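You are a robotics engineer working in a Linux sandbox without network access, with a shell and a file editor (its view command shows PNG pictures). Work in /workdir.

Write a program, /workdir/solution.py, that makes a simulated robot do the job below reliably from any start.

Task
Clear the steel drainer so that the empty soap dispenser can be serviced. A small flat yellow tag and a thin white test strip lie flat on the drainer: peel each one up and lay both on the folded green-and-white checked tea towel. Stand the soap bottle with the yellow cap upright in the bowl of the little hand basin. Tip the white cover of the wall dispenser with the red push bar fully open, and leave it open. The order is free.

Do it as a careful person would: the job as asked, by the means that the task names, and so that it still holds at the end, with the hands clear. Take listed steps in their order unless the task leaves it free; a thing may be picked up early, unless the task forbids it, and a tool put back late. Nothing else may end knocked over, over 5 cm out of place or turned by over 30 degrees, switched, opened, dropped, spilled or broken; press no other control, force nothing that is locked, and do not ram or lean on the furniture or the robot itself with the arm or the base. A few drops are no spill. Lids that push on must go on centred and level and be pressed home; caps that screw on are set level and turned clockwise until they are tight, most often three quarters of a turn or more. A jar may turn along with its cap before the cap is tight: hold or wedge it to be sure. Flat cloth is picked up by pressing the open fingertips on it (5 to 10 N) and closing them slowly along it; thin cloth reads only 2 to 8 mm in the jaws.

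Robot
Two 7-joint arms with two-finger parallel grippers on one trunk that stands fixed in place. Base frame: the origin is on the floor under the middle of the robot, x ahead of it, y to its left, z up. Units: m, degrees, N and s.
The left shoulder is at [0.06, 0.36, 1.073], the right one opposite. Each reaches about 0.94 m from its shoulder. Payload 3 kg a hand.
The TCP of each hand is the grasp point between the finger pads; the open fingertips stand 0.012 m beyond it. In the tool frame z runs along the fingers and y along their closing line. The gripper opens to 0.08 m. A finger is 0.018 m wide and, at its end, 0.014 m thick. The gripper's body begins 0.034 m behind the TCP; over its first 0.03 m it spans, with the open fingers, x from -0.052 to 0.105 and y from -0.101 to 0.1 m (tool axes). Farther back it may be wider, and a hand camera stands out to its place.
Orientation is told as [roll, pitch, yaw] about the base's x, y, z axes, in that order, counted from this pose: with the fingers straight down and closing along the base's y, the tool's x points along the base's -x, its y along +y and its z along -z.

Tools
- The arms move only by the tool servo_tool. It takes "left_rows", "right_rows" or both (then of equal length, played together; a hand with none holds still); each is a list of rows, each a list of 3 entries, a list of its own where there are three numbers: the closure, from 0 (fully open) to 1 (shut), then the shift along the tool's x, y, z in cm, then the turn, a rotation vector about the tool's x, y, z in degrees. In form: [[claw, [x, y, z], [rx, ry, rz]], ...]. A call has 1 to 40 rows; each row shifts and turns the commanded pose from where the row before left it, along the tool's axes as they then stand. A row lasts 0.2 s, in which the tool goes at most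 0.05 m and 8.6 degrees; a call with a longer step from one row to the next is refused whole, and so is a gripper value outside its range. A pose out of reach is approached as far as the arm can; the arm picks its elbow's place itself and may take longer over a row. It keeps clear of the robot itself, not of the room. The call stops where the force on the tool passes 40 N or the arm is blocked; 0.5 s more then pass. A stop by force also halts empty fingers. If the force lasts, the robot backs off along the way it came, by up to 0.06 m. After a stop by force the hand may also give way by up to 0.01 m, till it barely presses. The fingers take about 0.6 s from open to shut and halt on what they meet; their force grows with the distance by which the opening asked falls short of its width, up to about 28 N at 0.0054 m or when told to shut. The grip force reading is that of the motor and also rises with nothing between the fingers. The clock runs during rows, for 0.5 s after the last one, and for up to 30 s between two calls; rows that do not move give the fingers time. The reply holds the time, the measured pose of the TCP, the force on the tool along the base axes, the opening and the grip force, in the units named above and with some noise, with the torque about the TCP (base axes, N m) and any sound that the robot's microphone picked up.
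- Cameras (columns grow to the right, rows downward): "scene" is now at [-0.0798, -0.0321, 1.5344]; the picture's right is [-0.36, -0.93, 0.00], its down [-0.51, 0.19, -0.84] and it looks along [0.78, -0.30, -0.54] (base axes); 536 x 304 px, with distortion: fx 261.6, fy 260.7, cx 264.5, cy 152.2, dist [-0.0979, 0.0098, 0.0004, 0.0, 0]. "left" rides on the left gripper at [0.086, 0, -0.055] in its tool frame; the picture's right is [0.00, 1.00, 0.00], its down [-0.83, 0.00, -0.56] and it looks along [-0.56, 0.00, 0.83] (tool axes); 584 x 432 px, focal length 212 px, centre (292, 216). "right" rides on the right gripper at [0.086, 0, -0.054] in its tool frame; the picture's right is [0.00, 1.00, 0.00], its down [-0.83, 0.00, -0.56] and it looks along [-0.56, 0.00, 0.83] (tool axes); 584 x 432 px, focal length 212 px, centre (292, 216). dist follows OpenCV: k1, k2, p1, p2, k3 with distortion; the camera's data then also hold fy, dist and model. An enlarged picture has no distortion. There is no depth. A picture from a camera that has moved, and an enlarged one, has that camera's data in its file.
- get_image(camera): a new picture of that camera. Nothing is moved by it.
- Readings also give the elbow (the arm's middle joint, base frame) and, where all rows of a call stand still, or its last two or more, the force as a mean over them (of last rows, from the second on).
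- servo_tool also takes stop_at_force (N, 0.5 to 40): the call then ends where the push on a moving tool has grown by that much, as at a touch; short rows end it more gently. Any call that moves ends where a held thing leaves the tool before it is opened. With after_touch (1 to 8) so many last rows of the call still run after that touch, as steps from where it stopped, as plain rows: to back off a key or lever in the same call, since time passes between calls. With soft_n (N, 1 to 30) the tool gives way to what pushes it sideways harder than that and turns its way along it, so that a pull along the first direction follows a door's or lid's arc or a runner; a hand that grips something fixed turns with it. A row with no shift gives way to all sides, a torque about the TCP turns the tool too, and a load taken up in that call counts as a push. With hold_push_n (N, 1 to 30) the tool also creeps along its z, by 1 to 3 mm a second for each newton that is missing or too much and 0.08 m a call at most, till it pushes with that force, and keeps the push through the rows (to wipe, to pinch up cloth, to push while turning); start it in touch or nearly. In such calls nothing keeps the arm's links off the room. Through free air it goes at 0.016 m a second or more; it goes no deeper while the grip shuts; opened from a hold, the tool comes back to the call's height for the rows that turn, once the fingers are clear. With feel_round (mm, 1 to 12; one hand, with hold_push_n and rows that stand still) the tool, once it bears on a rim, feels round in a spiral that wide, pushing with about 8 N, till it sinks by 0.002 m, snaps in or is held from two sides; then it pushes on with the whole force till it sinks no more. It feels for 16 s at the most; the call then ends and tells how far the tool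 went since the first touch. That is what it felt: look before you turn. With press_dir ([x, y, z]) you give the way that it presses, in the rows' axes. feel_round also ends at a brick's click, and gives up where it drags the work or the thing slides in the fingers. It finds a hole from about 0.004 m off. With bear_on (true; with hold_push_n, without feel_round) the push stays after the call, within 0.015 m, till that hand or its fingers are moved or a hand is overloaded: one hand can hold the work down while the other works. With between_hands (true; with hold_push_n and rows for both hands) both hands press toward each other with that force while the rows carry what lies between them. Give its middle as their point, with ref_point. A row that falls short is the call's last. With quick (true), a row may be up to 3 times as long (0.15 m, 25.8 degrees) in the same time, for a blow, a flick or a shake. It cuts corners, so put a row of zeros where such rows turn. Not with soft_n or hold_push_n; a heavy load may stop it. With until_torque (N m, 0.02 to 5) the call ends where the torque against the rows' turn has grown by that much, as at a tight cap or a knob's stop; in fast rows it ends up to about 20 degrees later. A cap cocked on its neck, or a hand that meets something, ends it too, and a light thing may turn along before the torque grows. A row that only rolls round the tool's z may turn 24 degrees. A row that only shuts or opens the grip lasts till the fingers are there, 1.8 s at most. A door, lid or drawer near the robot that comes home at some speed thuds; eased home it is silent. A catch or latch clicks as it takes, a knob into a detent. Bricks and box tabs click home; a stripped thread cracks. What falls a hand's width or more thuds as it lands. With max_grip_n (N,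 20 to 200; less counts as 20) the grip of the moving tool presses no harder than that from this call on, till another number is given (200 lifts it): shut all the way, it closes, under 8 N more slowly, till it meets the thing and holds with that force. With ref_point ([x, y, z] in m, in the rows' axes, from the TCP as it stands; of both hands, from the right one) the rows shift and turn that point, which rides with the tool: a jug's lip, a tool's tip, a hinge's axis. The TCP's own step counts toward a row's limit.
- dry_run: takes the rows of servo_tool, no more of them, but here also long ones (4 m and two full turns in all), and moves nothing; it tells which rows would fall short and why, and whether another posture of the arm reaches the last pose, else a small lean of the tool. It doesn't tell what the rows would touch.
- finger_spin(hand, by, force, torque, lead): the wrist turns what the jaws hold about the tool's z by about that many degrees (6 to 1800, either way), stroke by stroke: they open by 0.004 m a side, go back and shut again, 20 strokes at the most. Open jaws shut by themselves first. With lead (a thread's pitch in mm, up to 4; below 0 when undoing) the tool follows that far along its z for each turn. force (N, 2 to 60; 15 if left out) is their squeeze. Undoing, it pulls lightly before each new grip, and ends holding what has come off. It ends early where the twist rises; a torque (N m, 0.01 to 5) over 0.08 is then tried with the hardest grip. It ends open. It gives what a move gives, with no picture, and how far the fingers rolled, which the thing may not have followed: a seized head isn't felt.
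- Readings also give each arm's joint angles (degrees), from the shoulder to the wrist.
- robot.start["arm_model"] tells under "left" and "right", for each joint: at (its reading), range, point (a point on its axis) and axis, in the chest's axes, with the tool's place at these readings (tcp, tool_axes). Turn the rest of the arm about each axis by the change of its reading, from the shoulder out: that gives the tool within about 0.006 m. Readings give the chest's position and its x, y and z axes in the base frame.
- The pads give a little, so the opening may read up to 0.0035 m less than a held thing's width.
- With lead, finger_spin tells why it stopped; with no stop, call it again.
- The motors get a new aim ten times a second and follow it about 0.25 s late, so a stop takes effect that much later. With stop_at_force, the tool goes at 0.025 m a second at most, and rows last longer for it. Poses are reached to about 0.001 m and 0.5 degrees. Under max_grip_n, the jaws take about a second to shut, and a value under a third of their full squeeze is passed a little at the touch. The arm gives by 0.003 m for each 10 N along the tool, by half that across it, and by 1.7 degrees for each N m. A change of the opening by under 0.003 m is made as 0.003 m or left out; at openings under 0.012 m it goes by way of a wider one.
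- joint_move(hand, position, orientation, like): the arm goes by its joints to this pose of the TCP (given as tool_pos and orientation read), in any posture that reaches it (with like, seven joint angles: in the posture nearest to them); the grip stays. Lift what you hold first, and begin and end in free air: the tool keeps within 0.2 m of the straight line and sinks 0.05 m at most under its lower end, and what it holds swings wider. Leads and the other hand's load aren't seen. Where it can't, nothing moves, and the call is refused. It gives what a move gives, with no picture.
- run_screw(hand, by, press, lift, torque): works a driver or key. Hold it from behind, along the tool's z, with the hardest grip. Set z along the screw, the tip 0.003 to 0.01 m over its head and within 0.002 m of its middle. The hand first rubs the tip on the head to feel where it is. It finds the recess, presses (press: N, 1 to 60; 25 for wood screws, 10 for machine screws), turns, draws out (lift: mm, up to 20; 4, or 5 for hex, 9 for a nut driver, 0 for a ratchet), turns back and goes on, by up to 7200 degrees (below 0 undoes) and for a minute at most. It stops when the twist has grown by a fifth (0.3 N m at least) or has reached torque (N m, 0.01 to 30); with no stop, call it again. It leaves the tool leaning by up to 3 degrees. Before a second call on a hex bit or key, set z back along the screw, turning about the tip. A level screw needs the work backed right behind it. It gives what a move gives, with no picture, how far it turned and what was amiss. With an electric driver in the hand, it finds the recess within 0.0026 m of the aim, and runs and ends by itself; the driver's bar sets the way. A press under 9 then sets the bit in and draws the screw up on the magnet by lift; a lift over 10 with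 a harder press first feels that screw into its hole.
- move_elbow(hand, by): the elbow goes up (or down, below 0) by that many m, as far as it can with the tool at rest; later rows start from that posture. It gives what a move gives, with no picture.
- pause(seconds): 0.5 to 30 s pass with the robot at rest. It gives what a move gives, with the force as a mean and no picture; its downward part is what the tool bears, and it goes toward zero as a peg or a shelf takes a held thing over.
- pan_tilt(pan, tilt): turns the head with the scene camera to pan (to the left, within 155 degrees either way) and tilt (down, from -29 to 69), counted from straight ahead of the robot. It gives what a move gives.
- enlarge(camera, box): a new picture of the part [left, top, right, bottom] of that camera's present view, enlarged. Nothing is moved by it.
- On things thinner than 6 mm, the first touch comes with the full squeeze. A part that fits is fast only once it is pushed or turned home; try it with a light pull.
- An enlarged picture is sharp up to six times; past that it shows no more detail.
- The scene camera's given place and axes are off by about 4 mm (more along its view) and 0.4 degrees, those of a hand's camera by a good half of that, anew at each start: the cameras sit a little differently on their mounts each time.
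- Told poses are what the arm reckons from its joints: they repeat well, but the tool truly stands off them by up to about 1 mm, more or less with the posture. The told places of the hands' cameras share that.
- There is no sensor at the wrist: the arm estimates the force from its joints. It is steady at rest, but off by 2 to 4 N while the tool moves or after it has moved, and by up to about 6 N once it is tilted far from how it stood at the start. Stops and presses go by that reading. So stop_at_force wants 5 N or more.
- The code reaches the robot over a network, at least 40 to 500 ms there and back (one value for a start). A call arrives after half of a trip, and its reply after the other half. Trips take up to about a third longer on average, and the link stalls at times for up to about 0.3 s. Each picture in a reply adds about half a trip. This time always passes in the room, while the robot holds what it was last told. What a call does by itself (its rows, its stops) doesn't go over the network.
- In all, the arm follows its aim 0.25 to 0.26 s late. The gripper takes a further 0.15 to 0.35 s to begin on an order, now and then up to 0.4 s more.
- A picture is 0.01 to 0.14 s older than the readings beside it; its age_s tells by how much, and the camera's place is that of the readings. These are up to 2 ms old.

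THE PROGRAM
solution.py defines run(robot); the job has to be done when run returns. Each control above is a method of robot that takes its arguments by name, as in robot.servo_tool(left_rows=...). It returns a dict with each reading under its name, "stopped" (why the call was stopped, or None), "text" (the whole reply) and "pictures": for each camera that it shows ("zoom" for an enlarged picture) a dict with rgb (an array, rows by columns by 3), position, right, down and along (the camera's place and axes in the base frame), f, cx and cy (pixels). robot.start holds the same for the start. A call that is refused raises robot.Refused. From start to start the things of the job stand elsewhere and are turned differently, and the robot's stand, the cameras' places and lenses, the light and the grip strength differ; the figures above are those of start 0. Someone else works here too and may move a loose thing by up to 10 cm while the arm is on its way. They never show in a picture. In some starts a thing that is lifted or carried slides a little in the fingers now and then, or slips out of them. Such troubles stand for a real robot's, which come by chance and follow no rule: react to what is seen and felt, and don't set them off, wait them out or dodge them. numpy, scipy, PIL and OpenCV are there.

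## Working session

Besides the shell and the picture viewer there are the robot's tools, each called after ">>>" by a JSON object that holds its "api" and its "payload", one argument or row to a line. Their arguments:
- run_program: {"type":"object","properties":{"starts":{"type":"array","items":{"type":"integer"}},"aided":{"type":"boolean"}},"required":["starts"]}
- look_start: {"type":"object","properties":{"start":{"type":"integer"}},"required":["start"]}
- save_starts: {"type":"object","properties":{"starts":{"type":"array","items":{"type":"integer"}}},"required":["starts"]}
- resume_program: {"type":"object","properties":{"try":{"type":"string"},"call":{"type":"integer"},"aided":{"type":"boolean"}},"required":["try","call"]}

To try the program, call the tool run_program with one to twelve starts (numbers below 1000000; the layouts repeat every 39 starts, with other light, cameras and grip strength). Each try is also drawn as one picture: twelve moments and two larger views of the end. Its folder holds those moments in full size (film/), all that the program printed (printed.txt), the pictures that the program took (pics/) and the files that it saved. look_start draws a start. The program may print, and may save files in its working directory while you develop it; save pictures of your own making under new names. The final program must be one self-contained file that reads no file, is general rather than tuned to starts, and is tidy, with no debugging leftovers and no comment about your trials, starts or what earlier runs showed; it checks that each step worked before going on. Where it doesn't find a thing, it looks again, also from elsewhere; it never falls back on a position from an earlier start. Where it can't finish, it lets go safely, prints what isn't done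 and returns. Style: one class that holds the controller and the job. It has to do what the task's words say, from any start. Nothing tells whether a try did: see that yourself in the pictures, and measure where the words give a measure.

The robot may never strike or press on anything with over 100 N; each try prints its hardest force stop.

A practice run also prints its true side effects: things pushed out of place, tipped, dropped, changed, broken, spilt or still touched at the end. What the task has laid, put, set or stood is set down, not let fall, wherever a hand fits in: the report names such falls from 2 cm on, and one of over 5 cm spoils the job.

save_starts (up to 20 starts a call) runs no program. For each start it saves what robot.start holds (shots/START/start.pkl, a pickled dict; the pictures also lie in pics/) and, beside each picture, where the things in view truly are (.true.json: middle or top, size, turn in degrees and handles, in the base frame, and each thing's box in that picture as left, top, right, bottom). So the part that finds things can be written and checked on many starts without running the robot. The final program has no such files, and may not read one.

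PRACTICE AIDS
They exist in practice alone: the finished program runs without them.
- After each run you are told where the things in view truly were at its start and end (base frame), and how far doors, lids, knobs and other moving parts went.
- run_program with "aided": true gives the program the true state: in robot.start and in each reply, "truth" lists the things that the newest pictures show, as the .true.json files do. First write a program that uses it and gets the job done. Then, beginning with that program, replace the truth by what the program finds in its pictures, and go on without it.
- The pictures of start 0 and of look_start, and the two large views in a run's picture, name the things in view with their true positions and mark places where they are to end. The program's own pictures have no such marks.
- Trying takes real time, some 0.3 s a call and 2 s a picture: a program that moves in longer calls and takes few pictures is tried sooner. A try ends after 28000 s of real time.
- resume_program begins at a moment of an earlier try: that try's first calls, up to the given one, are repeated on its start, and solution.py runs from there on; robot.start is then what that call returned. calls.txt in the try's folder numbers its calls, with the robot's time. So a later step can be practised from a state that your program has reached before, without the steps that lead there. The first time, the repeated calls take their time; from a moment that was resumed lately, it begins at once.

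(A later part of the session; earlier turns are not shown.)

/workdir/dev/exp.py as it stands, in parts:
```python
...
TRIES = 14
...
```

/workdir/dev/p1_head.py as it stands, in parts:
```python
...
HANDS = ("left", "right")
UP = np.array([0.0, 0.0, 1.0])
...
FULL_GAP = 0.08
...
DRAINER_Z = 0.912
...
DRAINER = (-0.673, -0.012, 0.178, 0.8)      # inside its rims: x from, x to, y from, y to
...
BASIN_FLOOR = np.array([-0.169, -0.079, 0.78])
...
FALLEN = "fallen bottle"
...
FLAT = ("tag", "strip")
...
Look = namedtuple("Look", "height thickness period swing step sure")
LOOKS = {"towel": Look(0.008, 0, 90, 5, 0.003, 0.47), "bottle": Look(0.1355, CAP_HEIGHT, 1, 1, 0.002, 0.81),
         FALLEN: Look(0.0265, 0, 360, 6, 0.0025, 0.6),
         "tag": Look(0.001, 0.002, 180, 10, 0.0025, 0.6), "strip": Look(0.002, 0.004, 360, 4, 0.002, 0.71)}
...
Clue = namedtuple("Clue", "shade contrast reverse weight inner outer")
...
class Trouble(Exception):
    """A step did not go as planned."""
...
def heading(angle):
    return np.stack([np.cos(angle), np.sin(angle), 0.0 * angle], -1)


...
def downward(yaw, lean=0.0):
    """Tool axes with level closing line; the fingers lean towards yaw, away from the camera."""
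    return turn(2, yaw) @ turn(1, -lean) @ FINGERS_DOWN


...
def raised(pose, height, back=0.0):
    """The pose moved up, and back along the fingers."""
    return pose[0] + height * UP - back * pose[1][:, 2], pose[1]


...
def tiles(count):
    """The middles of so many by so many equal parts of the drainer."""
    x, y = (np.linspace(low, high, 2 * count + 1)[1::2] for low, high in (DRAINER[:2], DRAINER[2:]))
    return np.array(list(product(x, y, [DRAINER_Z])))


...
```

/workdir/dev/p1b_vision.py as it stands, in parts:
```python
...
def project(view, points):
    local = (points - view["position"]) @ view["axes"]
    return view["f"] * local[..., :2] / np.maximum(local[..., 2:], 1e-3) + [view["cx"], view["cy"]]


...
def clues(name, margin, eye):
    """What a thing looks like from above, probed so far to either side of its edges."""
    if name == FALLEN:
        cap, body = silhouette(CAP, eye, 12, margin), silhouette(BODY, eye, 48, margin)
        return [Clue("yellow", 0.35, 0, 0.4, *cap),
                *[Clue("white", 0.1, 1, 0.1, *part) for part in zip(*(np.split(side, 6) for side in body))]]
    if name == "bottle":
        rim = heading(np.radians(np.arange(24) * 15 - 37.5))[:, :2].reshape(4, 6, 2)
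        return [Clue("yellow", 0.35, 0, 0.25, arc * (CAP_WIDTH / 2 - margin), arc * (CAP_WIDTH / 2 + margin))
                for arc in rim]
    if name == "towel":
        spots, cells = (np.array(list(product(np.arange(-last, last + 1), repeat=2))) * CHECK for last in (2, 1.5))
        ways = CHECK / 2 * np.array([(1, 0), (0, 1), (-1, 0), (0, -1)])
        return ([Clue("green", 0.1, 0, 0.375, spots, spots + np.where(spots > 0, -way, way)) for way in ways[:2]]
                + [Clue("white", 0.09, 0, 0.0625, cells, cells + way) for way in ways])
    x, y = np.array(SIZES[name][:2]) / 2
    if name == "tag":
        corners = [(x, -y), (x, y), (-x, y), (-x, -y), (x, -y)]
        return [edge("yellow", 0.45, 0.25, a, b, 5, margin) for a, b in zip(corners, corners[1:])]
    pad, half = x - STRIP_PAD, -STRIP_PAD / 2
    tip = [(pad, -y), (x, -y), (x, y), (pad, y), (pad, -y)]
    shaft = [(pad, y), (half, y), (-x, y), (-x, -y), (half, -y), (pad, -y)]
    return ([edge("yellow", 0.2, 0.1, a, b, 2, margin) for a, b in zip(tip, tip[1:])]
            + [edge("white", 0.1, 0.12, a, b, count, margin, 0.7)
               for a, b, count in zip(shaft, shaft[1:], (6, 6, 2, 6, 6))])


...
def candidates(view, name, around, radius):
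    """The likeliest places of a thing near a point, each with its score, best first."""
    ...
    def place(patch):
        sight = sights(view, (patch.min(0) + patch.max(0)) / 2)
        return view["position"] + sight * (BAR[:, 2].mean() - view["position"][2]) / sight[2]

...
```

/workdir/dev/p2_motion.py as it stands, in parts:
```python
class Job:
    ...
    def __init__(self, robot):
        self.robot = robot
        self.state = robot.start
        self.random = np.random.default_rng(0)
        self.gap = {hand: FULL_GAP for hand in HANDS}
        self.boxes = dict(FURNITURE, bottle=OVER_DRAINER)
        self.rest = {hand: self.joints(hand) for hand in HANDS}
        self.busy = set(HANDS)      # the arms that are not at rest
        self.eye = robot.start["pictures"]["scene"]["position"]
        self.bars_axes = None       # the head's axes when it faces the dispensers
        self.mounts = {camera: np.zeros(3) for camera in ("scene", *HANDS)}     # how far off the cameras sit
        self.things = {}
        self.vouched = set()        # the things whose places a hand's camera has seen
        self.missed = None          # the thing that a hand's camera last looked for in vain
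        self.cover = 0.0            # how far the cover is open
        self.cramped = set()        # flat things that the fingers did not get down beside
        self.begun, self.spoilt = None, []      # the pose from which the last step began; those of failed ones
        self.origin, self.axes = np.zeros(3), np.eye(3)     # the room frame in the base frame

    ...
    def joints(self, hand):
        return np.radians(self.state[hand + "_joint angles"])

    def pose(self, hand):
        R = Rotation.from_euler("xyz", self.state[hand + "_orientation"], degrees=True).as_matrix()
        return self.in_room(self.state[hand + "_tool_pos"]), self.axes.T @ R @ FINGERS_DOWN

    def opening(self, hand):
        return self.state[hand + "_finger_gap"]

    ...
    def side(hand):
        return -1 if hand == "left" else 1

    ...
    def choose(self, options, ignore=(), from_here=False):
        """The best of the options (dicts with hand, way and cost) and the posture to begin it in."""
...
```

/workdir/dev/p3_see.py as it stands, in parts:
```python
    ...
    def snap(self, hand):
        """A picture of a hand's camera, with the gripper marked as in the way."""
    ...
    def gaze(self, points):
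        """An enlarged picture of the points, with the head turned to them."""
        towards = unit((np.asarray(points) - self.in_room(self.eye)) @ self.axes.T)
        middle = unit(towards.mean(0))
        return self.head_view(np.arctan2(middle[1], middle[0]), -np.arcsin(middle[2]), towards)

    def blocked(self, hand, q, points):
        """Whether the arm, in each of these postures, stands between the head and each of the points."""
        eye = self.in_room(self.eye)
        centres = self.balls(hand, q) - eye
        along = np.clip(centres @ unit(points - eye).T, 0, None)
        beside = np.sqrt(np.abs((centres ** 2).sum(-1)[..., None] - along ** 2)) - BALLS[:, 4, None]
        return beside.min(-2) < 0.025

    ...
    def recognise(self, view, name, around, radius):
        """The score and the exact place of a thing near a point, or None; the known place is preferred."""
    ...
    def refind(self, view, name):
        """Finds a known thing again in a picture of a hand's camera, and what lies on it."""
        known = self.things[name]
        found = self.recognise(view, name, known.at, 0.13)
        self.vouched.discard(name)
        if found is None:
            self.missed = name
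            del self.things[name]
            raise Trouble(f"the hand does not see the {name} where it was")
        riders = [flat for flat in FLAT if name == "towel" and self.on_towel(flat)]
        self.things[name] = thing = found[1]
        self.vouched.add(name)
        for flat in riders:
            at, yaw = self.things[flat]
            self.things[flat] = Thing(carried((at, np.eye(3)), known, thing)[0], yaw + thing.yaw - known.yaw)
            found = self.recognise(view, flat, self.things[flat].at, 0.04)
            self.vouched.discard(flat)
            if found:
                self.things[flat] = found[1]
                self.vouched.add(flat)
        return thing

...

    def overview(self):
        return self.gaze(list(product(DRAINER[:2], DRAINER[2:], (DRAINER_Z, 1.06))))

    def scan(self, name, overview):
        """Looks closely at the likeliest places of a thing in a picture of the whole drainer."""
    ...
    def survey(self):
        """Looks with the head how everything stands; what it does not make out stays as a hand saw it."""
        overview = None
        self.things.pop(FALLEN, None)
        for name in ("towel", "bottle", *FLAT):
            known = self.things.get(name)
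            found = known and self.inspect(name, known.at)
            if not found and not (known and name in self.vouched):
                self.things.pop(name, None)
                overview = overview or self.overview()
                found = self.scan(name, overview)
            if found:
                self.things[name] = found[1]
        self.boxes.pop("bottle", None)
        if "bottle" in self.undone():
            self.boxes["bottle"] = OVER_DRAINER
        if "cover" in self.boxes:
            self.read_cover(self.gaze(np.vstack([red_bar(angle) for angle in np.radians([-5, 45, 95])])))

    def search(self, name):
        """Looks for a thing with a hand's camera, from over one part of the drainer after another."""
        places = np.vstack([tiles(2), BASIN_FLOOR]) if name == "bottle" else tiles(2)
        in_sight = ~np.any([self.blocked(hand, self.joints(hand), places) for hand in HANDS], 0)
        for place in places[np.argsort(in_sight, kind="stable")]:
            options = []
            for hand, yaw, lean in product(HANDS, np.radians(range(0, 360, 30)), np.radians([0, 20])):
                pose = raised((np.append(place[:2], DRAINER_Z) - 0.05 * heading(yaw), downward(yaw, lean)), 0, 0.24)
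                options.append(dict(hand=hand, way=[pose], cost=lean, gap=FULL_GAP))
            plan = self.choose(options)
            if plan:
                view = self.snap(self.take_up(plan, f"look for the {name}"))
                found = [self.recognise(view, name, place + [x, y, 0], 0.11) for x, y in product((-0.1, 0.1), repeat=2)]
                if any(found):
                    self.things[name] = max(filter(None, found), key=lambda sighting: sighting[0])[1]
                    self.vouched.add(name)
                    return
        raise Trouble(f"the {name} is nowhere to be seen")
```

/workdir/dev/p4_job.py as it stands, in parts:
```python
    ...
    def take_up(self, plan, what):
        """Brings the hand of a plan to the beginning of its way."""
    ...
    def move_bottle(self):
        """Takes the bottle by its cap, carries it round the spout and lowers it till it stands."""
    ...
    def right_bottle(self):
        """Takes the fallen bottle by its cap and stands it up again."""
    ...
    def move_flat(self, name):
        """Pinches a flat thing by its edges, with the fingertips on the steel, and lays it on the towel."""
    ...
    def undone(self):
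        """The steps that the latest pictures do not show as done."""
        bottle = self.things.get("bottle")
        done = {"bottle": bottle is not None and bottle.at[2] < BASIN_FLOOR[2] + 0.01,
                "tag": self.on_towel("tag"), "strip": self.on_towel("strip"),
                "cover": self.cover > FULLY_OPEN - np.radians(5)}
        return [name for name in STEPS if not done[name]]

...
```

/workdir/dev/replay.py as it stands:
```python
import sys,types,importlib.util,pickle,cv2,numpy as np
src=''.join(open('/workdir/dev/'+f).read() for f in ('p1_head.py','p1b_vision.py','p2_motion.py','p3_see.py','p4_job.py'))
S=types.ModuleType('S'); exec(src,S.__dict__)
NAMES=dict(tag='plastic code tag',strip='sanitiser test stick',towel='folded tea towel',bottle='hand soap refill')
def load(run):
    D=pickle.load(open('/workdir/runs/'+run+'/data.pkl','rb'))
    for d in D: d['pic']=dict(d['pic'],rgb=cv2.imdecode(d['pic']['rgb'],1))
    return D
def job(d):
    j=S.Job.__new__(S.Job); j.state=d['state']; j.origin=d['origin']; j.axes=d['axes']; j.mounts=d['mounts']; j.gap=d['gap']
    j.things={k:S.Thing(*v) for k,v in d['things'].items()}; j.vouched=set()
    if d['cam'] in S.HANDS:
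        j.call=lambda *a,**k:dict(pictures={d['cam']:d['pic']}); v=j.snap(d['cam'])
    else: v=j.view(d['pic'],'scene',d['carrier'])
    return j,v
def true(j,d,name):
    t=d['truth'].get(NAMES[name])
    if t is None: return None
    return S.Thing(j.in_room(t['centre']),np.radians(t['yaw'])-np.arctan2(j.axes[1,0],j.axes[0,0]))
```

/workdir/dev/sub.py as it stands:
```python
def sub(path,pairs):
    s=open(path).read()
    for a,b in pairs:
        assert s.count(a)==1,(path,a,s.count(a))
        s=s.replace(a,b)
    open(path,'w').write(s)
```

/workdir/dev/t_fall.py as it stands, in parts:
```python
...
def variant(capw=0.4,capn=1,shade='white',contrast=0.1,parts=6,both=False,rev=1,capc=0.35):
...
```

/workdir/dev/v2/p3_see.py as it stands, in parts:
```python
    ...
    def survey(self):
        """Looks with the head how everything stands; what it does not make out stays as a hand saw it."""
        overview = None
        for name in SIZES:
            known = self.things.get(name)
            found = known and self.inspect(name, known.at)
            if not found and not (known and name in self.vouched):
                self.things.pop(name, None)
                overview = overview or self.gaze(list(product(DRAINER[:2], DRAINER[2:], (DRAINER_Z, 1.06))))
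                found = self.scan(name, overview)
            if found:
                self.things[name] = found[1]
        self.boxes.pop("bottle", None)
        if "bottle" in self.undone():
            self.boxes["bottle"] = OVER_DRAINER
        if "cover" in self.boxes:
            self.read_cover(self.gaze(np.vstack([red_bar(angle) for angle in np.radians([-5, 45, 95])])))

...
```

```bash
cd /workdir/dev; cat p4_job.py p5_run.py
```

```text
    # ------------------------------------------------------------------ resting and taking up work

    def choose_rests(self):
        """Finds postures in which the arms leave the work free and in the head's sight."""
        work = np.array([*product(np.linspace(*DRAINER[:2], 5), np.linspace(*DRAINER[2:], 5), [DRAINER_Z]),
                         *product(BASIN[:2], BASIN[2:], [DRAINER_Z]),
                         *[self.hook(angle) for angle in np.linspace(0, FULLY_OPEN, 4)]])
        q = np.radians([(swing, tilt, 0, bend, 0, min(180 - tilt - bend, 140), -30)
                        for swing, tilt, bend in product(range(-135, 16, 15), range(-60, 31, 15), range(60, 141, 15))])
        for hand in HANDS:
            wrist = self.balls(hand, q)[:, FIRST_WRIST_BALL:, None, :2]
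            apart = np.linalg.norm(wrist - work[:, :2], axis=-1).min((1, 2))
            cost = (self.blocked(hand, q, work).sum(-1) + 100 * np.clip(0.08 - self.clearance(hand, q), 0, None)
                    + 10 * np.clip(0.2 - apart, 0, None) + 0.6 * np.linalg.norm(q - np.radians(READY), axis=1)
                    + 2 * np.clip(-np.radians(35) - q[:, 1], 0, None))
            self.rest[hand] = q[np.argmin(cost)]

    def park(self, hand):
        if hand in self.busy:
            self.travel(hand, self.rest[hand])
            self.busy.remove(hand)

    def take_up(self, plan, what):
        """Brings the hand of a plan to the beginning of its way."""
        if plan is None:
            raise Trouble(f"neither arm can {what}")
        hand, self.begun = plan["hand"], plan["way"][0]
        self.park(HANDS[hand == "left"])
        self.busy.add(hand)
        self.travel(hand, plan["q"])
        self.set_gap(hand, plan["gap"])
        return hand

    def approach(self, name, planner):
        """Brings a hand close over a thing, till its camera twice finds it in one place; gives the plan."""
        for _ in range(4):
            plan = planner()
            hand = self.take_up(plan, f"take the {name}")
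            planned, last = self.things[name], None
            for _ in range(4):
                seen = self.refind(self.snap(hand), name)
                grasp = carried(plan["way"][1], planned, seen)
                if steps(grasp, plan["way"][1], 0.03, 0.25) > 1:
                    break
                if last is not None and steps(grasp, last, 0.006, 0.07) == 1:
                    self.glide(hand, [raised(grasp, 0.022)], 0.02)
                    return dict(plan, way=[grasp, raised(grasp, CARRY), *plan["way"][3:]])
                self.glide(hand, [raised(grasp, 0.045)], 0.02)
                last = grasp
            self.glide(hand, plan["way"][:1])
            self.refind(self.snap(hand), name)
        del self.things[name]
        raise Trouble(f"the {name} does not stay in place")

    def touch_down(self, hand, pose):
        """Lowers the tool gently to a touch; gives its height over the pose then, or None."""
        for height, step in ((0.005, 0.003), (-0.008, 0.0015)):
            if self.servo(hand, [raised(pose, height)], step, stop_at_force=5):
                return self.pose(hand)[0][2] - pose[0][2]
        return None

    def carry(self, hand, name, width, way):
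        """Moves a held thing along a way, the top-heavy bottle slowly, and checks that it is still held."""
        self.servo(hand, way, *((0.02, 0.08) if name in FLAT else (0.008, 0.04)))
        if not -0.005 < self.opening(hand) - width < 0.004:
            raise Trouble(f"the {name} is not in the fingers")
        if steps(self.pose(hand), way[-1], 0.008, 0.06) > 1:
            raise Trouble(f"the {hand} hand fell short with the {name}")

    def let_go(self, hand):
        """Sets down whatever the hand holds, and draws the hand out of the work."""
        self.call("pause", seconds=1)
        if self.gap[hand] == 0 and self.opening(hand) > 0.004:
            self.servo(hand, [raised(self.pose(hand), -0.2)], 0.005, stop_at_force=5)
            self.set_gap(hand, min(self.opening(hand) + 0.014, FULL_GAP))
        p, R = self.pose(hand)
        if R[0, 2] > 0.8 and p[0] > -0.3 and abs(p[1]) < 0.05:
            self.servo(hand, [(np.append(-0.33 if "cover" in self.boxes else min(p[0], -0.22), p[1:]), R)], 0.01)
        elif p[2] < 1.08:
            self.servo(hand, [raised((p, R), 1.08 - p[2])], 0.02)

    # ------------------------------------------------------------------ the bottle

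    def plan_bottle(self):
        bottle, options = self.things["bottle"], []
        level = bottle.at[2] + CARRY
        stops = [np.array([x, y, level]) for x, y in BASIN_APPROACH if bottle.at[1] > y]
        for hand, yaw, lean, swing, aside in product(HANDS, np.radians(range(0, 360, 20)), LEANS,
                                                     np.radians([0, -35, -70, 35]), (-0.025, -0.055, 0.005)):
            height = SIZES["bottle"][2] - CAP_HEIGHT + tips_below(lean)
            grasp = bottle.at + height * UP, downward(yaw, lean)
            spot = Thing(BASIN_FLOOR + [0, aside, 0], bottle.yaw + swing)
            place = carried(grasp, bottle, spot)
            way = [raised(grasp, 0.06, 0.03), grasp, raised(grasp, CARRY),
                   *[(stop + height * UP, place[1]) for stop in stops], raised(place, level - BASIN_FLOOR[2]), place]
            cost = lean_cost(lean) + 0.2 * abs(swing + 0.4) + 8 * abs(aside + 0.025)
            options.append(dict(hand=hand, way=way, cost=cost, gap=0.07, spot=spot))
        return self.choose(options, ["bottle"])

    def move_bottle(self):
        """Takes the bottle by its cap, carries it round the spout and lowers it till it stands."""
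        plan = self.approach("bottle", self.plan_bottle)
        hand, (grasp, *over, place) = plan["hand"], plan["way"]
        if self.servo(hand, [grasp], 0.005, stop_at_force=8):
            raise Trouble("the fingers met something over the bottle")
        self.set_gap(hand, 0)
        del self.things["bottle"]
        self.carry(hand, "bottle", CAP_WIDTH, over[:1])
        self.carry(hand, "bottle", CAP_WIDTH, [*over[1:], raised(place, 0.03)])
        height = self.touch_down(hand, place)
        if height is None or height > 0.016:
            raise Trouble("the bottle did not meet the floor of the basin")
        self.set_gap(hand, 0.06)
        self.glide(hand, [over[-1]])
        view, self.things["bottle"] = self.snap(hand), plan["spot"]
        self.glide(hand, [over[-2]])
        self.refind(view, "bottle")

    @staticmethod
    def tipping(grasp, fallen, count):
        """The poses in which a hand raises the fallen bottle over its bottom edge, till it hangs upright."""
        pivot = fallen.at - SIZES[FALLEN][0] / 2 * heading(fallen.yaw)
        shares = np.linspace(0, 1, count + 1)[1:]
        turns = turn(2, fallen.yaw) @ turn(1, -np.pi / 2 * shares) @ turn(2, -fallen.yaw)
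        return [(pivot + R @ (grasp[0] - pivot) + 0.008 * share ** 2 * UP, R @ grasp[1])
                for share, R in zip(shares, turns)]

    def plan_fallen(self):
        fallen, options = self.things[FALLEN], []
        for hand, flip, slant in product(HANDS, (False, True), np.radians([45, 55, 35, 25, 15, 5])):
            along = SIZES[FALLEN][0] / 2 - CAP_HEIGHT + tips_below(np.pi / 2 - slant)
            grasp = (fallen.at + along * heading(fallen.yaw) + LOOKS[FALLEN].height * UP,
                     downward(fallen.yaw, -slant) @ turn(2, np.pi * flip))
            arc = self.tipping(grasp, fallen, 3)
            way = [raised(grasp, 0.15), grasp, *arc, raised(arc[-1], 0.04, 0.03)]
            options.append(dict(hand=hand, way=way, cost=abs(slant - np.pi / 4) + flip, gap=0.06))
        return self.choose(options, ["bottle"])

    def right_bottle(self):
        """Takes the fallen bottle by its cap and stands it up again."""
        plan = self.approach(FALLEN, self.plan_fallen)
        hand, grasp, fallen = plan["hand"], plan["way"][0], self.things[FALLEN]
        if self.servo(hand, [grasp], 0.005, stop_at_force=8):
            raise Trouble("the fingers met something over the fallen bottle")
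        self.set_gap(hand, 0)
        self.carry(hand, "bottle", CAP_WIDTH, [self.pose(hand)])
        arc = self.tipping(grasp, fallen, 15)
        self.carry(hand, "bottle", CAP_WIDTH, arc)
        if self.touch_down(hand, raised(arc[-1], -0.008)) is None:
            raise Trouble("the bottle did not meet the drainer")
        self.set_gap(hand, 0.06)
        self.glide(hand, [raised(arc[-1], 0.04, 0.03)], 0.01)

    # ------------------------------------------------------------------ the tag and the strip

    def on_towel(self, name):
        """Whether a flat thing lies well on the towel, and the strip not across the tag."""
        if name not in self.things or "towel" not in self.things:
            return False
        thing = self.things[name]
        edge = outline(thing, *SIZES[name][:2])
        if name == "strip" and self.on_towel("tag"):
            if outside(edge, self.things["tag"], *SIZES["tag"][:2]).min() < -0.006:
                return False
        middle, *over = outside(np.vstack([thing.at, edge]), self.things["towel"], *SIZES["towel"][:2])
        return middle < -0.012 and max(over) < OVERHANG[name] + 0.013

    def room_for(self, points, name):
        """How far points on the drainer are from its rims and from the other things on it."""
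        x, y = points[..., 0], points[..., 1]
        room = np.minimum.reduce([x - DRAINER[0], DRAINER[1] - x, y - DRAINER[2], DRAINER[3] - y])
        for other, thing in self.things.items():
            if other != name and not (other == "towel" and towel_high(self.things[name])):
                room = np.minimum(room, outside(points, thing, *SIZES[other][:2]))
        return room.min(-1)

    def pinches(self, name, thing):
        """The best places along a flat thing for the fingers: shift, room round the fingers, cost."""
        length, width, _ = SIZES[name]
        shifts = np.array([0, -0.15, 0.15, -0.3, 0.3]) * length
        places = Thing(thing.at + shifts[:, None] * heading(thing.yaw), thing.yaw)
        room = self.room_for(fingerprints(places, width + 0.016), name)
        cost = 15 * np.abs(shifts) + 100 * np.clip(0.012 - room, 0, None)
        return [(shifts[k], room[k], cost[k]) for k in np.argsort(cost)[:3] if room[k] > 0]

    def hemmed_in(self, name):
        """Whether a flat thing is known to have no room for the fingers beside it."""
        return name in self.cramped or (name in self.things and not self.pinches(name, self.things[name]))

    def spots(self, name, hand, shift):
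        """Places on the towel for a flat thing that is held so far along it, with their costs."""
        towel, (length, width, _) = self.things["towel"], SIZES[name]
        other = "strip" if name == "tag" else "tag"
        along, across = np.array(list(product(np.linspace(-0.03, 0.03, 7), np.linspace(-0.048, 0.048, 25)))).T
        for yaw in towel.yaw + np.radians(range(0, 360, 15)):
            at = towel.at + SIZES["towel"][2] * UP + np.stack([along, across, 0 * along], -1) @ turn(2, yaw).T
            held = at + shift * heading(yaw)
            edge = outline(Thing(at, yaw), length, width)
            over = outside(edge, towel, *SIZES["towel"][:2]).max(-1)
            cost = (50 * np.clip(over + (0.014 if name == "tag" else 0.004), 0, None) + 3 * np.hypot(along, across)
                    + 4 * np.clip(np.linalg.norm(held - self.shoulder(hand), axis=-1) - 0.75, 0, None))
            cost[over > OVERHANG[name]] = np.inf
            if self.on_towel(other):
                points = np.concatenate([edge, fingerprints(Thing(held, yaw), width + 0.01)], -2)
                apart = outside(points, self.things[other], *SIZES[other][:2]).min(-1)
                cost += np.where(apart > 0.004, 60 * np.clip(0.012 - apart, 0, None), np.inf)
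            else:
                cost += 80 * np.clip(0.016 + width / 2 - np.abs(across), 0, None)
            for half in (across < 0, across >= 0):
                k = np.argmin(np.where(half, cost, np.inf))
                if half[k] and cost[k] < np.inf:
                    yield Thing(at[k], yaw), cost[k]

    def ways_to_towel(self, grasp, thing, spots):
        """The ways on from a lifted flat thing to spots on the towel, each with its spot and cost."""
        for spot, cost in spots:
            place = carried(grasp, thing, spot)
            way = [raised(place, DRAINER_Z + CARRY - TOWEL_Z), place, raised(place, 0.04, 0.06)]
            yield way, spot, cost + 0.15 * abs(wrap(spot.yaw - thing.yaw))

    def plan_flat(self, name):
        thing, options = self.things[name], []
        for hand, (shift, _, pinch_cost) in product(HANDS, self.pinches(name, thing)):
            spots = list(self.spots(name, hand, shift))
            for flip, lean in product((0, np.pi), LEANS):
                at = thing.at + shift * heading(thing.yaw) + tips_below(lean) * UP
                grasp = at, downward(thing.yaw + flip, lean)
                start = [raised(grasp, 0.07, 0.03), grasp, raised(grasp, CARRY)]
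                options += [dict(hand=hand, way=start + way, gap=SIZES[name][1] + 0.016, shift=shift,
                                 cost=cost + pinch_cost + lean_cost(lean))
                            for way, _, cost in self.ways_to_towel(grasp, thing, spots)]
        return self.choose(options)

    def move_flat(self, name):
        """Pinches a flat thing by its edges, with the fingertips on the steel, and lays it on the towel."""
        if self.hemmed_in(name):
            self.slide(name)
        plan = self.approach(name, lambda: self.plan_flat(name))
        hand, (grasp, lifted, *onward), width = plan["hand"], plan["way"], SIZES[name][1]
        height = self.touch_down(hand, grasp)
        if height is None or height > 0.005:
            self.cramped.add(name)
            raise Trouble(f"the fingers did not get down beside the {name}")
        self.set_gap(hand, 0)
        thing = self.things.pop(name)
        self.carry(hand, name, width, [lifted])
        for _ in range(4):
            self.carry(hand, name, width, onward[:1])
            planned = self.things["towel"]
            towel = self.refind(self.snap(hand), "towel")
            spots = self.spots(name, hand, plan["shift"])
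            best = self.choose([dict(hand=hand, way=[self.pose(hand), *way], spot=spot,
                                     cost=cost + steps(way[0], onward[0], 0.01, 0.1) / 20)
                                for way, spot, cost in self.ways_to_towel(grasp, thing, spots)], from_here=True)
            if best is None:
                raise Trouble(f"the {hand} hand cannot bring the {name} to the towel")
            onward = best["way"][1:]
            if np.linalg.norm(towel.at - planned.at) < 0.025:
                break
        self.carry(hand, name, width, onward[:1])
        height = self.touch_down(hand, onward[1])
        if height is None:
            raise Trouble(f"the {name} did not meet the towel")
        self.set_gap(hand, width + 0.01)
        self.servo(hand, [raised(self.pose(hand), 0.02), onward[2]], 0.02)
        self.things[name] = best["spot"]
        self.refind(self.snap(hand), "towel")

    def slide(self, name):
        """Draws a flat thing, under the shut fingertips, to where there is room to pinch it."""
        def plan():
            thing, options = self.things[name], []
            for angle in np.radians(range(0, 360, 30)):
                way_out = 0.035 * heading(angle)
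                end = Thing(thing.at + way_out, thing.yaw)
                room = min(self.room_for(fingerprints(end, SIZES[name][1] + 0.016), name),
                           self.room_for(outline(end, *SIZES[name][:2]), name))
                for hand, flip, lean in product(HANDS, np.radians([0, 90, 180, 270]), LEANS[:3]):
                    press = thing.at + (SIZES[name][2] + tips_below(lean)) * UP, downward(thing.yaw + flip, lean)
                    drawn = press[0] + way_out, press[1]
                    way = [raised(press, 0.07, 0.03), press, press, drawn, raised(drawn, 0.07, 0.03)]
                    options.append(dict(hand=hand, way=way, cost=60 * (0.04 - min(room, 0.04)) + abs(lean), gap=0))
            return self.choose(options)

        self.cramped.discard(name)
        best = self.approach(name, plan)
        hand, (press, _, drawn, clear) = best["hand"], best["way"]
        if self.touch_down(hand, press) is None:
            raise Trouble(f"the fingers did not meet the {name}")
        p, R = self.pose(hand)
        self.servo(hand, [(np.append(drawn[0][:2], p[2]), R)], 0.004, hold_push_n=6, stop_at_force=15)
        self.glide(hand, [raised(self.pose(hand), 0.02), clear])
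        self.refind(self.snap(hand), name)

    # ------------------------------------------------------------------ the cover

    @staticmethod
    def hook(angle):
        """Where the TCP of level fingers is that bear the cover by its bar, at this opening."""
        return HINGE + turn(1, angle) @ (BAR_EDGE - HINGE) - [0.004 * np.sin(angle), 0, FINGER_HALF_WIDTH]

    def cover_way(self, R, count):
        """In under the bar, up along its arc and out again."""
        under = self.hook(self.cover) - (0.014 + 0.02 * np.sin(self.cover)) * UP
        arc = [self.hook(angle) for angle in np.linspace(self.cover, FULLY_OPEN, count)]
        return [(p, R) for p in (under - [0.13, 0, 0], under, *arc, arc[-1] - [0.09, 0, 0])]

    def plan_cover(self):
        options = []
        for hand, yaw, rise, roll in product(HANDS, np.radians([0, -12, 12, -24, 24]), np.radians([0, 8]),
                                             np.radians([0, -15, 15])):
            R = downward(yaw, np.pi / 2 + rise) @ turn(2, np.pi + roll)
            options.append(dict(hand=hand, way=self.cover_way(R, 4), cost=2 * (abs(yaw) + rise + abs(roll)), gap=0))
        return self.choose(options, ["soap dispenser", "cover"])

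    def open_cover(self):
        """Lifts the cover on the shut fingers, from under its bar, till it meets its stop."""
        plan = self.plan_cover()
        hand = self.take_up(plan, STEPS["cover"])
        self.refine_room(hand)
        before, under, *arc, _ = self.cover_way(plan["way"][0][1], 18)
        self.glide(hand, [before, raised(under, 0, 0.05)])
        if self.servo(hand, [under], 0.005, stop_at_force=8):
            raise Trouble("the fingers met something under the cover")
        self.boxes["cover"] = OPEN_COVER
        if self.servo(hand, arc[:-1], 0.008):
            raise Trouble("the cover is stuck")
        self.servo(hand, [arc[-1], (self.hook(FULLY_OPEN + 0.05), arc[-1][1])], 0.002, stop_at_force=6)
        p, R = self.pose(hand)
        self.servo(hand, [(p - [0.025, 0, 0.001], R)], 0.003)
        self.glide(hand, [(p - [0.09, 0, 0], R)], 0.02)
        self.read_cover(self.snap(hand))

    # ------------------------------------------------------------------ the job

    def work(self, name):
        """Does one step of the job, after a search for what the head did not find for it."""
        if name == "cover":
            self.open_cover()
            return
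        missed, self.missed = self.missed, None
        if name == "bottle" and missed != FALLEN and (missed == name or name not in self.things):
            found = self.scan(FALLEN, self.overview())
            if found:
                self.things.pop(name, None)
                self.things[FALLEN] = found[1]
                self.right_bottle()
                return
        for needed in ("towel", name) if name in FLAT else (name,):
            if needed not in self.things:
                self.search(needed)
        if name not in self.undone():
            return
        if name == "bottle":
            self.move_bottle()
        else:
            self.move_flat(name)

    def undone(self):
        """The steps that the latest pictures do not show as done."""
        bottle = self.things.get("bottle")
        done = {"bottle": bottle is not None and bottle.at[2] < BASIN_FLOOR[2] + 0.01,
                "tag": self.on_towel("tag"), "strip": self.on_towel("strip"),
                "cover": self.cover > FULLY_OPEN - np.radians(5)}
        return [name for name in STEPS if not done[name]]

    def attempt(self, step, *arguments):
        """Tries a step; after trouble it frees the hands, so that the step can be tried again."""
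        self.begun = None
        try:
            step(*arguments)
            return True
        except (Trouble, self.robot.Refused) as trouble:
            print(f"Trouble: {trouble}.")
            self.spoilt += [self.begun] if self.begun else []
            for hand in self.busy:
                self.let_go(hand)
            return False

    def run(self):
        tries = Counter()
        try:
            self.calibrate_hands()
            self.find_room()
            self.choose_rests()
            for _ in range(3):
                if self.attempt(self.check_room):
                    break
            while True:
                for hand in HANDS:
                    self.attempt(self.park, hand)
                self.attempt(self.survey)
                due = [name for name in self.undone() if tries[name] < TRIES]
                if not due:
                    break
                if tuple(due[:2]) == FLAT and self.hemmed_in("tag") and not self.hemmed_in("strip"):
                    due.remove("tag")       # it may be the strip that is in the way
                tries[due[0]] += 1
                self.attempt(self.work, due[0])
        except (Trouble, self.robot.Refused) as trouble:
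            print(f"Giving up: {trouble}.")
        for name in self.undone():
            print(f"Not done: {STEPS[name]}.")
        if not self.undone():
            print("The job is done.")


def run(robot):
    Job(robot).run()
```

```bash
cd /workdir/dev; cat exp.py t_fall.py; cp final_v2.txt ../solution.py
```

```text
def topple(self, sign):
    t = self.true("bottle"); self.things["bottle"] = t
    d = heading(t.yaw + np.pi / 2); d = d * np.sign(d @ (np.array([-0.25, 0.13, t.at[2]]) - t.at)) * sign
    end = t.at + 0.18 * d
    if not (DRAINER[0] < end[0] < DRAINER[1] and DRAINER[2] - 0.01 < end[1] < DRAINER[3]): return False
    self.pushed = np.arctan2(d[1], d[0]); options = []
    for hand, yaw, lean in product(HANDS, np.radians(range(0, 360, 30)), LEANS[:4]):
        R = downward(yaw, lean); p = t.at + 0.143 * UP
        options.append(dict(hand=hand, way=[(p - 0.04 * d + 0.07 * UP, R), (p - 0.04 * d, R), (p + 0.05 * d, R), (p + 0.05 * d + 0.07 * UP, R)], gap=0, cost=abs(lean)))
    plan = self.choose(options, ["bottle"])
    if not plan: return False
    hand = self.take_up(plan, "topple"); self.snap(hand)
    if np.linalg.norm(self.true("bottle").at - t.at) > 0.005:
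        self.park(hand); return topple(self, sign)
    self.servo(hand, plan["way"][1:], 0.01); self.call("pause", seconds=1); self.park(hand)
    self.things.pop("bottle", None); self.vouched.discard("bottle")
    return True

for k in ("tag", "strip", "cover"): del STEPS[k]
TRIES = 14
FLAT_ = FLAT
_work = Dev.work
def work(self, name):
    todo = self.__dict__.setdefault("todo", [1, -1])
    t = self.th.get(NAMES["bottle"])
    while todo and t and t["tilt"] < 10:
        if topple(self, todo.pop(0)):
            self.flag("toppled"); return
    _work(self, name)
Dev.work = work
_right = Dev.right_bottle
def right(self):
    self.kind = "fallen"; _right(self); self.snap(next(iter(self.busy))); self.flag("righted tilt %s" % self.th[NAMES["bottle"]]["tilt"])
Dev.right_bottle = right
def survey(self):
    self.kind = "survey"; self.things.pop(FALLEN, None)
    known = self.things.get("bottle"); found = known and self.inspect("bottle", known.at)
    if not found and not (known and "bottle" in self.vouched):
        self.things.pop("bottle", None); found = self.scan("bottle", self.overview())
    if found: self.things["bottle"] = found[1]
    log("SURVEY", self.things)
Dev.survey = survey
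import sys,glob,os
from replay import *
from multiprocessing import Pool
F=S.FALLEN; sys.modules['S']=S; cv2.setNumThreads(0)
def collect(pats):
    out=[]
    for run in sorted(r for p in pats for r in glob.glob('/workdir/runs/'+p)):
        D=load(os.path.basename(run)); seen=set()
        for i,d in enumerate(D):
            t=d['truth'].get(NAMES['bottle'])
            if not t or t['tilt']<60 or NAMES['bottle'] not in d['seen'] or 'carrier' not in d: continue
            j,v=job(d); c=j.in_room(t['centre']); a=d['pushed']
            yaw=np.radians(t['yaw'])-np.arctan2(j.axes[1,0],j.axes[0,0]); yaw=a+S.wrap(yaw+np.pi/2-a,np.pi)
            T=S.Thing(np.append(c[:2],S.DRAINER_Z),yaw)
            ends=S.project(v,np.array([c+s*0.07*S.heading(yaw) for s in(-1,1)]))
            if not((ends>0).all() and (ends<v['rgb'].shape[1::-1]).all()): continue
            key=(d['cam'],tuple(np.round(v['position']/0.03)),round(v['f']/300),tuple(np.round(c/0.03)))
            if key in seen: continue
            seen.add(key); out.append((os.path.basename(run)[4:]+'#%d'%i,d['cam'],v,T,c[2]))
    return out
def one(x):
    n,cam,v,T,z=x
    c=S.candidates(v,F,T.at+[0.01,-0.012,0],0.11)
    ok=lambda t:np.linalg.norm(t.at-T.at)<0.014 and abs(S.wrap(t.yaw-T.yaw))<0.25
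    return max([s for s,t in c if ok(t)],default=0),max([s for s,t in c if not ok(t)],default=0)
def evaluate(X,label,verbose=False):
    with Pool(os.cpu_count()) as p: R=np.array(p.map(one,X))
    for cam in('zoom','hand'):
        m=np.array([(x[1]=='zoom')==(cam=='zoom') for x in X]); r=R[m]
        print(label,cam,len(r),'true',np.percentile(r[:,0],[0,10,25,50]).round(2),'false',np.percentile(r[:,1],[50,90,100]).round(2),'lost',(r[:,0]<r[:,1]).sum())
    if verbose: print([(x[0],x[1][0],*r.round(2)) for x,r in zip(X,R) if r[0]<r[1]+0.05])
    return R
def variant(capw=0.4,capn=1,shade='white',contrast=0.1,parts=6,both=False,rev=1,capc=0.35):
    base=variant.base
    def clues(name,margin,eye):
        if name!=F: return base(name,margin,eye)
        cap,body=S.silhouette(S.CAP,eye,12,margin),S.silhouette(S.BODY,eye,48,margin)
        sp=lambda x,n:list(zip(*(np.split(side,n) for side in x)))
        sh=[('white',0.1),('yellow',contrast)] if both else [(shade,contrast)]
        return [S.Clue('yellow',capc,0,capw/capn,*p) for p in sp(cap,capn)]+[S.Clue(s,c,rev if s=='yellow' else 1,(1-capw)/parts/len(sh),*p) for p in sp(body,parts) for s,c in sh]
    S.clues=clues
variant.base=S.clues
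if __name__=='__main__':
    X=collect(['045*'])
    for kw in [dict(),dict(shade='yellow',contrast=0.08),dict(shade='yellow',contrast=0.08,parts=12),dict(both=True,contrast=0.08),dict(both=True,contrast=0.08,parts=12,capw=0.25),dict(both=True,contrast=0.05,parts=8,capw=0.3,capc=0.2),dict(parts=12,contrast=0.15)]:
        variant(**kw); evaluate(X,str(kw))
```

```bash
cd /workdir/dev; cat replay.py; cat logged.py; ls /workdir/runs | sed 's/_start.*//' | sort | uniq -c | tail -16; nproc
```

```text
import sys,types,importlib.util,pickle,cv2,numpy as np
src=''.join(open('/workdir/dev/'+f).read() for f in ('p1_head.py','p1b_vision.py','p2_motion.py','p3_see.py','p4_job.py'))
S=types.ModuleType('S'); exec(src,S.__dict__)
NAMES=dict(tag='plastic code tag',strip='sanitiser test stick',towel='folded tea towel',bottle='hand soap refill')
def load(run):
    D=pickle.load(open('/workdir/runs/'+run+'/data.pkl','rb'))
    for d in D: d['pic']=dict(d['pic'],rgb=cv2.imdecode(d['pic']['rgb'],1))
    return D
def job(d):
    j=S.Job.__new__(S.Job); j.state=d['state']; j.origin=d['origin']; j.axes=d['axes']; j.mounts=d['mounts']; j.gap=d['gap']
    j.things={k:S.Thing(*v) for k,v in d['things'].items()}; j.vouched=set()
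    if d['cam'] in S.HANDS:
        j.call=lambda *a,**k:dict(pictures={d['cam']:d['pic']}); v=j.snap(d['cam'])
    else: v=j.view(d['pic'],'scene',d['carrier'])
    return j,v
def true(j,d,name):
    t=d['truth'].get(NAMES[name])
    if t is None: return None
    return S.Thing(j.in_room(t['centre']),np.radians(t['yaw'])-np.arctan2(j.axes[1,0],j.axes[0,0]))


import time, pickle, traceback
np.set_printoptions(precision=4, suppress=True, linewidth=200)
NAMES=dict(tag='plastic code tag',strip='sanitiser test stick',towel='folded tea towel',bottle='hand soap refill'); NAMES[FALLEN]='hand soap refill'
LOG=open('log.txt','w')
def log(*a): print(*a,file=LOG,flush=True)
_print=print
class Dev(Job):
    def __init__(self, robot):
        super().__init__(robot); self.th={}; self.note(robot.start); self.data=[]; self.kind='start'; self.flags=[]
    def note(self,d):
        for t in d.get('truth') or []: self.th[t['name']]=t
    def flag(self,s): self.flags.append(s); log('FLAG',s)
    def call(self,control,**a):
        try: d=super().call(control,**a)
        except self.robot.Refused as e:
            self.flag('refused %s %s'%(control,str(e)[:80])); raise
        self.note(d)
        h=a.get('hand') or ('left' if 'left_rows' in a else 'right' if 'right_rows' in a else None)
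        if h and control!='dry_run':
            ex=[l for l in d['text'].split('\n') if not l.startswith(('left_','right_','t:','chest','head','right joints allow','left joints allow'))]
            ex=[e for e in ex if not e.startswith('stops so far')]; ex=[e[:60]+'..' if 'changed by as much' in e else e for e in ex]
            dq=''; clr=self.clearance(h,self.joints(h)[None],True)[0]
            if 'like' in a:
                de=np.linalg.norm(self.links(h,self.joints(h))[0]-self.links(h,np.radians(a['like']))[0],axis=1).max()
                dq=' dq %.0f de %.3f'%(np.abs(np.array(a['like'])-d[h+'_joint angles']).max(),de)
                if de>0.035: dq+=' like %s'%np.round(a['like']).astype(int).tolist(); self.flag('leg off %.0f cm clr %.3f'%(100*de,clr))
            log('  t%.1f'%d['t'],control[:5],h[0],self.pose(h)[0],'q',np.round(d[h+'_joint angles']).astype(int).tolist(),'F',np.round(np.array(d[h+'_force'])@self.axes,1),'g',d[h+'_finger_gap'],d[h+'_finger_force'],'clr %.3f'%clr+dq,*ex)
        if control in('get_image','enlarge'):
            for cam,pic in (d.get('pictures') or {}).items():
                p=dict(pic); p['rgb']=cv2.imencode('.png',np.ascontiguousarray(pic['rgb']))[1]
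                self.data.append(dict(kind=self.kind,cam=cam,pic=p,truth=dict(self.th),seen=[t['name'] for t in d.get('truth') or []],state={k:v for k,v in self.state.items() if k not in('pictures','truth')},gap=dict(self.gap),
                    origin=self.origin,axes=self.axes,mounts=dict(self.mounts),things={k:tuple(v) for k,v in self.things.items()},pushed=getattr(self,'pushed',0.0)))
        return d
    def view(self,picture,camera,carrier):
        if self.data: self.data[-1]['carrier']=carrier
        return super().view(picture,camera,carrier)
    def true(self,name):
        t=self.th.get(NAMES[name])
        if t is None: return None
        p=self.in_room(t['centre']); p[2]=t['foot_top_z'][0]; yaw=np.radians(t['yaw'])-np.arctan2(self.axes[1,0],self.axes[0,0])
        if name==FALLEN:
            if t['tilt']<60: return None
            a=getattr(self,'pushed',0.0); yaw=a+wrap(yaw+np.pi/2-a,np.pi); p[2]=DRAINER_Z
        if name=='towel': p=p-0.008*heading(yaw+np.pi/2)
        return Thing(p,yaw)
    def err(self,name,thing):
        t=self.true(name)
        if t is None: return ''
        return 'err %s %.0f'%(np.round(1000*(thing.at-t.at)).astype(int),0 if name=='bottle' else np.degrees(wrap(thing.yaw-t.yaw,np.radians(min(180,LOOKS[name].period)))))
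    def room_err(self):
        c=self.th.get('hand soap dispenser cover')
        if not c: return ''
        a=unit(c['axis'])@self.axes
        return 'room err %s yaw %.2f'%(np.round(-1000*self.in_room(c['pivot'])[:2],1),np.degrees(np.arctan2(a[0],a[1])))
    def find_room(self):
        self.kind='room'; super().find_room(); log('ROOM',self.room_err(),{k:np.round(1000*v,1) for k,v in self.mounts.items()}); self.room=self.room_err()
    def refine_room(self,hand):
        self.kind='refine'; super().refine_room(hand); log('REFINED',self.room_err()); self.room+=' -> '+self.room_err()[9:].split('yaw')[0]
    def read_cover(self,view):
        super().read_cover(view); log('COVER #%d %.1f true'%(len(self.data)-1,np.degrees(self.cover)),self.th.get('hand soap dispenser cover',{}).get('now'))
    def recognise(self,view,name,around,radius):
        self.data[-1].setdefault('asked',[]).append((name,around,radius))
        r=super().recognise(view,name,around,radius)
        log('    see #%d'%(len(self.data)-1),self.data[-1]['cam'],name,'NONE' if r is None else '%.2f %s %.0f %s'%(r[0],r[1].at.round(3),np.degrees(r[1].yaw),self.err(name,r[1])),'all',self.last)
        t=self.true(name)
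        if r is not None and t is not None and np.linalg.norm(r[1].at-t.at)>0.02: self.flag('false %s %.2f #%d'%(name,r[0],len(self.data)-1))
        return r
    def sightings(self,view,name,around,radius):
        r=super().sightings(view,name,around,radius); self.last=[round(float(s),2) for s,_ in r[:3]]; return r
    def touch_down(self,hand,pose):
        r=super().touch_down(hand,pose); log('TOUCH',r); return r
    def choose(self,options,*a,**k):
        t0=time.time(); r=super().choose(options,*a,**k)
        log('PLAN',None if r is None else '%s cost %.2f room %.3f play %.0f'%(r['hand'],r['cost'],r['room'],np.degrees(r['play'])),'%.1fs'%(time.time()-t0)); return r
    def survey(self):
        self.kind='survey'; t0=time.time(); super().survey()
        log('SURVEY',{n:(t.at.round(3).tolist(),round(np.degrees(t.yaw)),self.err(n,t)) for n,t in self.things.items()},np.degrees(self.cover),self.vouched,'real %.0f'%(time.time()-t0))
    def search(self,name):
        self.flag('search '+name); self.kind='search'; super().search(name)
    def slide(self,name):
        self.flag('slide '+name); super().slide(name)
    def work(self,name):
        t0=time.time(); log('=== WORK',name); self.kind=name
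        try: super().work(name)
        except Trouble as e: log('TROUBLE',e); raise
        finally: log('=== END',name,'real %.0f'%(time.time()-t0),{n:self.th.get(NAMES[n],{}).get('tilt') for n in NAMES})
def run(robot):
    j=Dev(robot); j.room=''
    try: j.run()
    finally:
        pickle.dump(j.data,open('data.pkl','wb')); print(j.room,'|',j.flags)
      3 030
     12 031
     12 032
      1 033
      1 034
      1 035
      1 036
      1 037
     12 038
     12 039
      1 040
      1 041
      1 042
      1 043
      1 044
      6 045
2
```

```bash
cd /workdir/dev; cat > t_fall2.py <<'E'
from t_fall import *
def collect_up(pats):
    out=[]
    for run in sorted(r for p in pats for r in glob.glob('/workdir/runs/'+p)):
        if not os.path.exists(run+'/data.pkl'): continue
        D=load(os.path.basename(run)); k=0
        for i,d in enumerate(D):
            t=d['truth'].get(NAMES['bottle'])
            if not t or t['tilt']>10 or d['cam'] not in S.HANDS or d['kind'] not in('bottle','search','tag','strip'): continue
            j,v=job(d)
            if v['position'][2]<1.1 or j.opening(d['cam'])<0.045: continue
            k+=1
            if k>2: break
            out.append((os.path.basename(run)+'#%d'%i,j.pose(d['cam'])[0],v))
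    return out
def up(x):
    n,p,v=x; best=(0,None)
    for dx in(-.1,.1):
      for dy in(-.1,.1):
        for s,t in S.candidates(v,F,np.array([p[0]+dx,p[1]+dy,S.DRAINER_Z]),0.11):
            px=S.project(v,t.at)
            if (px>0).all() and (px<v['rgb'].shape[1::-1]).all() and S.DRAINER[0]-.02<t.at[0]<S.DRAINER[1]+.02 and S.DRAINER[2]-.02<t.at[1]<S.DRAINER[3]+.05 and s>best[0]: best=(s,t)
    return best[0]
if __name__=='__main__':
    import time
    variant(parts=12,contrast=0.15)
    X=collect_up(['038*','031*']); print(len(X)); t0=time.time()
    with Pool(2) as p: R=np.array(p.map(up,X))
    print(time.time()-t0,np.percentile(R,[10,50,90,100]).round(2),[(X[i][0],R[i].round(2)) for i in np.argsort(-R)[:6]])
E
timeout 560 python t_fall2.py
```

```text
48
22.208282947540283 [0.5  0.54 0.63 0.66] [('031_start35#9', np.float32(0.66)), ('038_start38#12', np.float32(0.65)), ('031_start38#12', np.float32(0.65)), ('031_start38#13', np.float32(0.64)), ('038_start38#13', np.float32(0.64)), ('031_start149#9', np.float32(0.62))]
```

```bash
cd /workdir/dev; mkdir -p v3a; cp p*.py v3a/; cat > /tmp/e.py <<'E'
from sub import sub
sub('p1_head.py',[("FALLEN: Look(0.0265, 0, 360, 6, 0.0025, 0.6),","FALLEN: Look(0.0265, 0, 360, 6, 0.0025, 0.72),")])
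sub('p1b_vision.py',[('*[Clue("white", 0.1, 1, 0.1, *part) for part in zip(*(np.split(side, 6) for side in body))]]',
 '*[Clue("white", 0.15, 1, 0.05, *part) for part in zip(*(np.split(side, 12) for side in body))]]')])
sub('p2_motion.py',[("        self.missed = None          # the thing that a hand's camera last looked for in vain\n",
 "        self.tries = Counter()      # how often each step has been begun\n")])
sub('p3_see.py',[("            self.missed = name\n",""),
('''    def overview(self):
        return self.gaze(list(product(DRAINER[:2], DRAINER[2:], (DRAINER_Z, 1.06))))

''',''),
("overview = overview or self.overview()","overview = overview or self.gaze(list(product(DRAINER[:2], DRAINER[2:], (DRAINER_Z, 1.06))))"),
])
s=open('p3_see.py').read(); s=s[:s.index('    def search(self, name):')]+'''    def look_down(self, name, place):
        """Looks for a thing with a hand's camera from over a place, each time from another side."""
        options = []
        for hand, yaw, lean in product(HANDS, np.radians(range(0, 360, 30)), np.radians([0, 20])):
            pose = raised((np.append(place[:2], DRAINER_Z) - 0.05 * heading(yaw), downward(yaw, lean)), 0, 0.24)
            options.append(dict(hand=hand, way=[pose], cost=lean + self.random.random() / 2, gap=FULL_GAP))
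        plan = self.choose(options)
        if plan is None:
            return False
        view = self.snap(self.take_up(plan, f"look for the {name}"))
        for guise in (FALLEN, name) if name == "bottle" else (name,):
            found = [self.recognise(view, guise, place + [x, y, 0], 0.11) for x, y in product((-0.1, 0.1), repeat=2)]
            if any(found):
                self.things.pop(name, None)
                self.things[guise] = max(filter(None, found), key=lambda sighting: sighting[0])[1]
                self.vouched.add(guise)
                return True
        return False

    def search(self, name):
        """Looks for a thing from over one part of the drainer after another, first where the head cannot see."""
        places = np.vstack([tiles(2), BASIN_FLOOR]) if name == "bottle" else tiles(2)
        in_sight = ~np.any([self.blocked(hand, self.joints(hand), places) for hand in HANDS], 0)
        if not any(self.look_down(name, place) for place in places[np.argsort(in_sight, kind="stable")]):
            raise Trouble(f"the {name} is nowhere to be seen")
'''
open('p3_see.py','w').write(s)
sub('p4_job.py',[('''        missed, self.missed = self.missed, None
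        if name == "bottle" and missed != FALLEN and (missed == name or name not in self.things):
            found = self.scan(FALLEN, self.overview())
            if found:
                self.things.pop(name, None)
                self.things[FALLEN] = found[1]
                self.right_bottle()
                return
        for needed in ("towel", name) if name in FLAT else (name,):
            if needed not in self.things:
                self.search(needed)
        if name not in self.undone():
            return
        if name == "bottle":
            self.move_bottle()
        else:
            self.move_flat(name)
''','''        for needed in ("towel", name) if name in FLAT else (name,):
            if needed not in self.things:
                self.search(needed)
        if name == "bottle" and name in self.things and self.tries[name] > 1:
            self.look_down(name, self.things[name].at)      # from afar, a fallen bottle may pass for a standing one
        if name not in self.undone():
            return
        if name in FLAT:
            self.move_flat(name)
        elif FALLEN in self.things:
            self.right_bottle()
        else:
            self.move_bottle()
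'''),
("        tries = Counter()\n",""),("if tries[name] < TRIES","if self.tries[name] < TRIES"),("                tries[due[0]] += 1","                self.tries[due[0]] += 1"),
("+ LOOKS[FALLEN].height * UP,\n","+ (LOOKS[FALLEN].height + 0.005) * UP,\n"),
("cost=abs(slant - np.pi / 4) + flip, gap=0.06))","cost=abs(slant - np.pi / 4) + flip, gap=0.046))"),
])
E
python /tmp/e.py; ./build.sh exp.py; awk 'length>120{print FILENAME": "FNR}' p*.py; grep -n "TROUBLE\|FLAG\|TOUCH" /workdir/runs/045_start2037/log.txt | head -40
```

```text
1546 ../solution.py
plancheck.py: 16
plancheck.py: 19
plancheck.py: 32
plancheck.py: 42
31:FLAG toppled
57:TROUBLE the bottle is not in the fingers
94:TOUCH 0.002144714365186484
97:FLAG righted tilt 0
118:FLAG toppled
142:TROUBLE the fingers met something over the fallen bottle
159:FLAG false fallen bottle 0.64 #57
174:TROUBLE the fingers met something over the fallen bottle
204:TROUBLE the fingers met something over the fallen bottle
233:TROUBLE the fingers met something over the fallen bottle
248:FLAG false fallen bottle 0.65 #96
264:TROUBLE the fingers met something over the fallen bottle
300:TOUCH 0.0016883788042023617
303:FLAG righted tilt 0
336:TOUCH 0.00027951867860842583Traceback (most recent call last):
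  File "/tmp/e.py", line 1, in <module>
    from sub import sub
ModuleNotFoundError: No module named 'sub'
```

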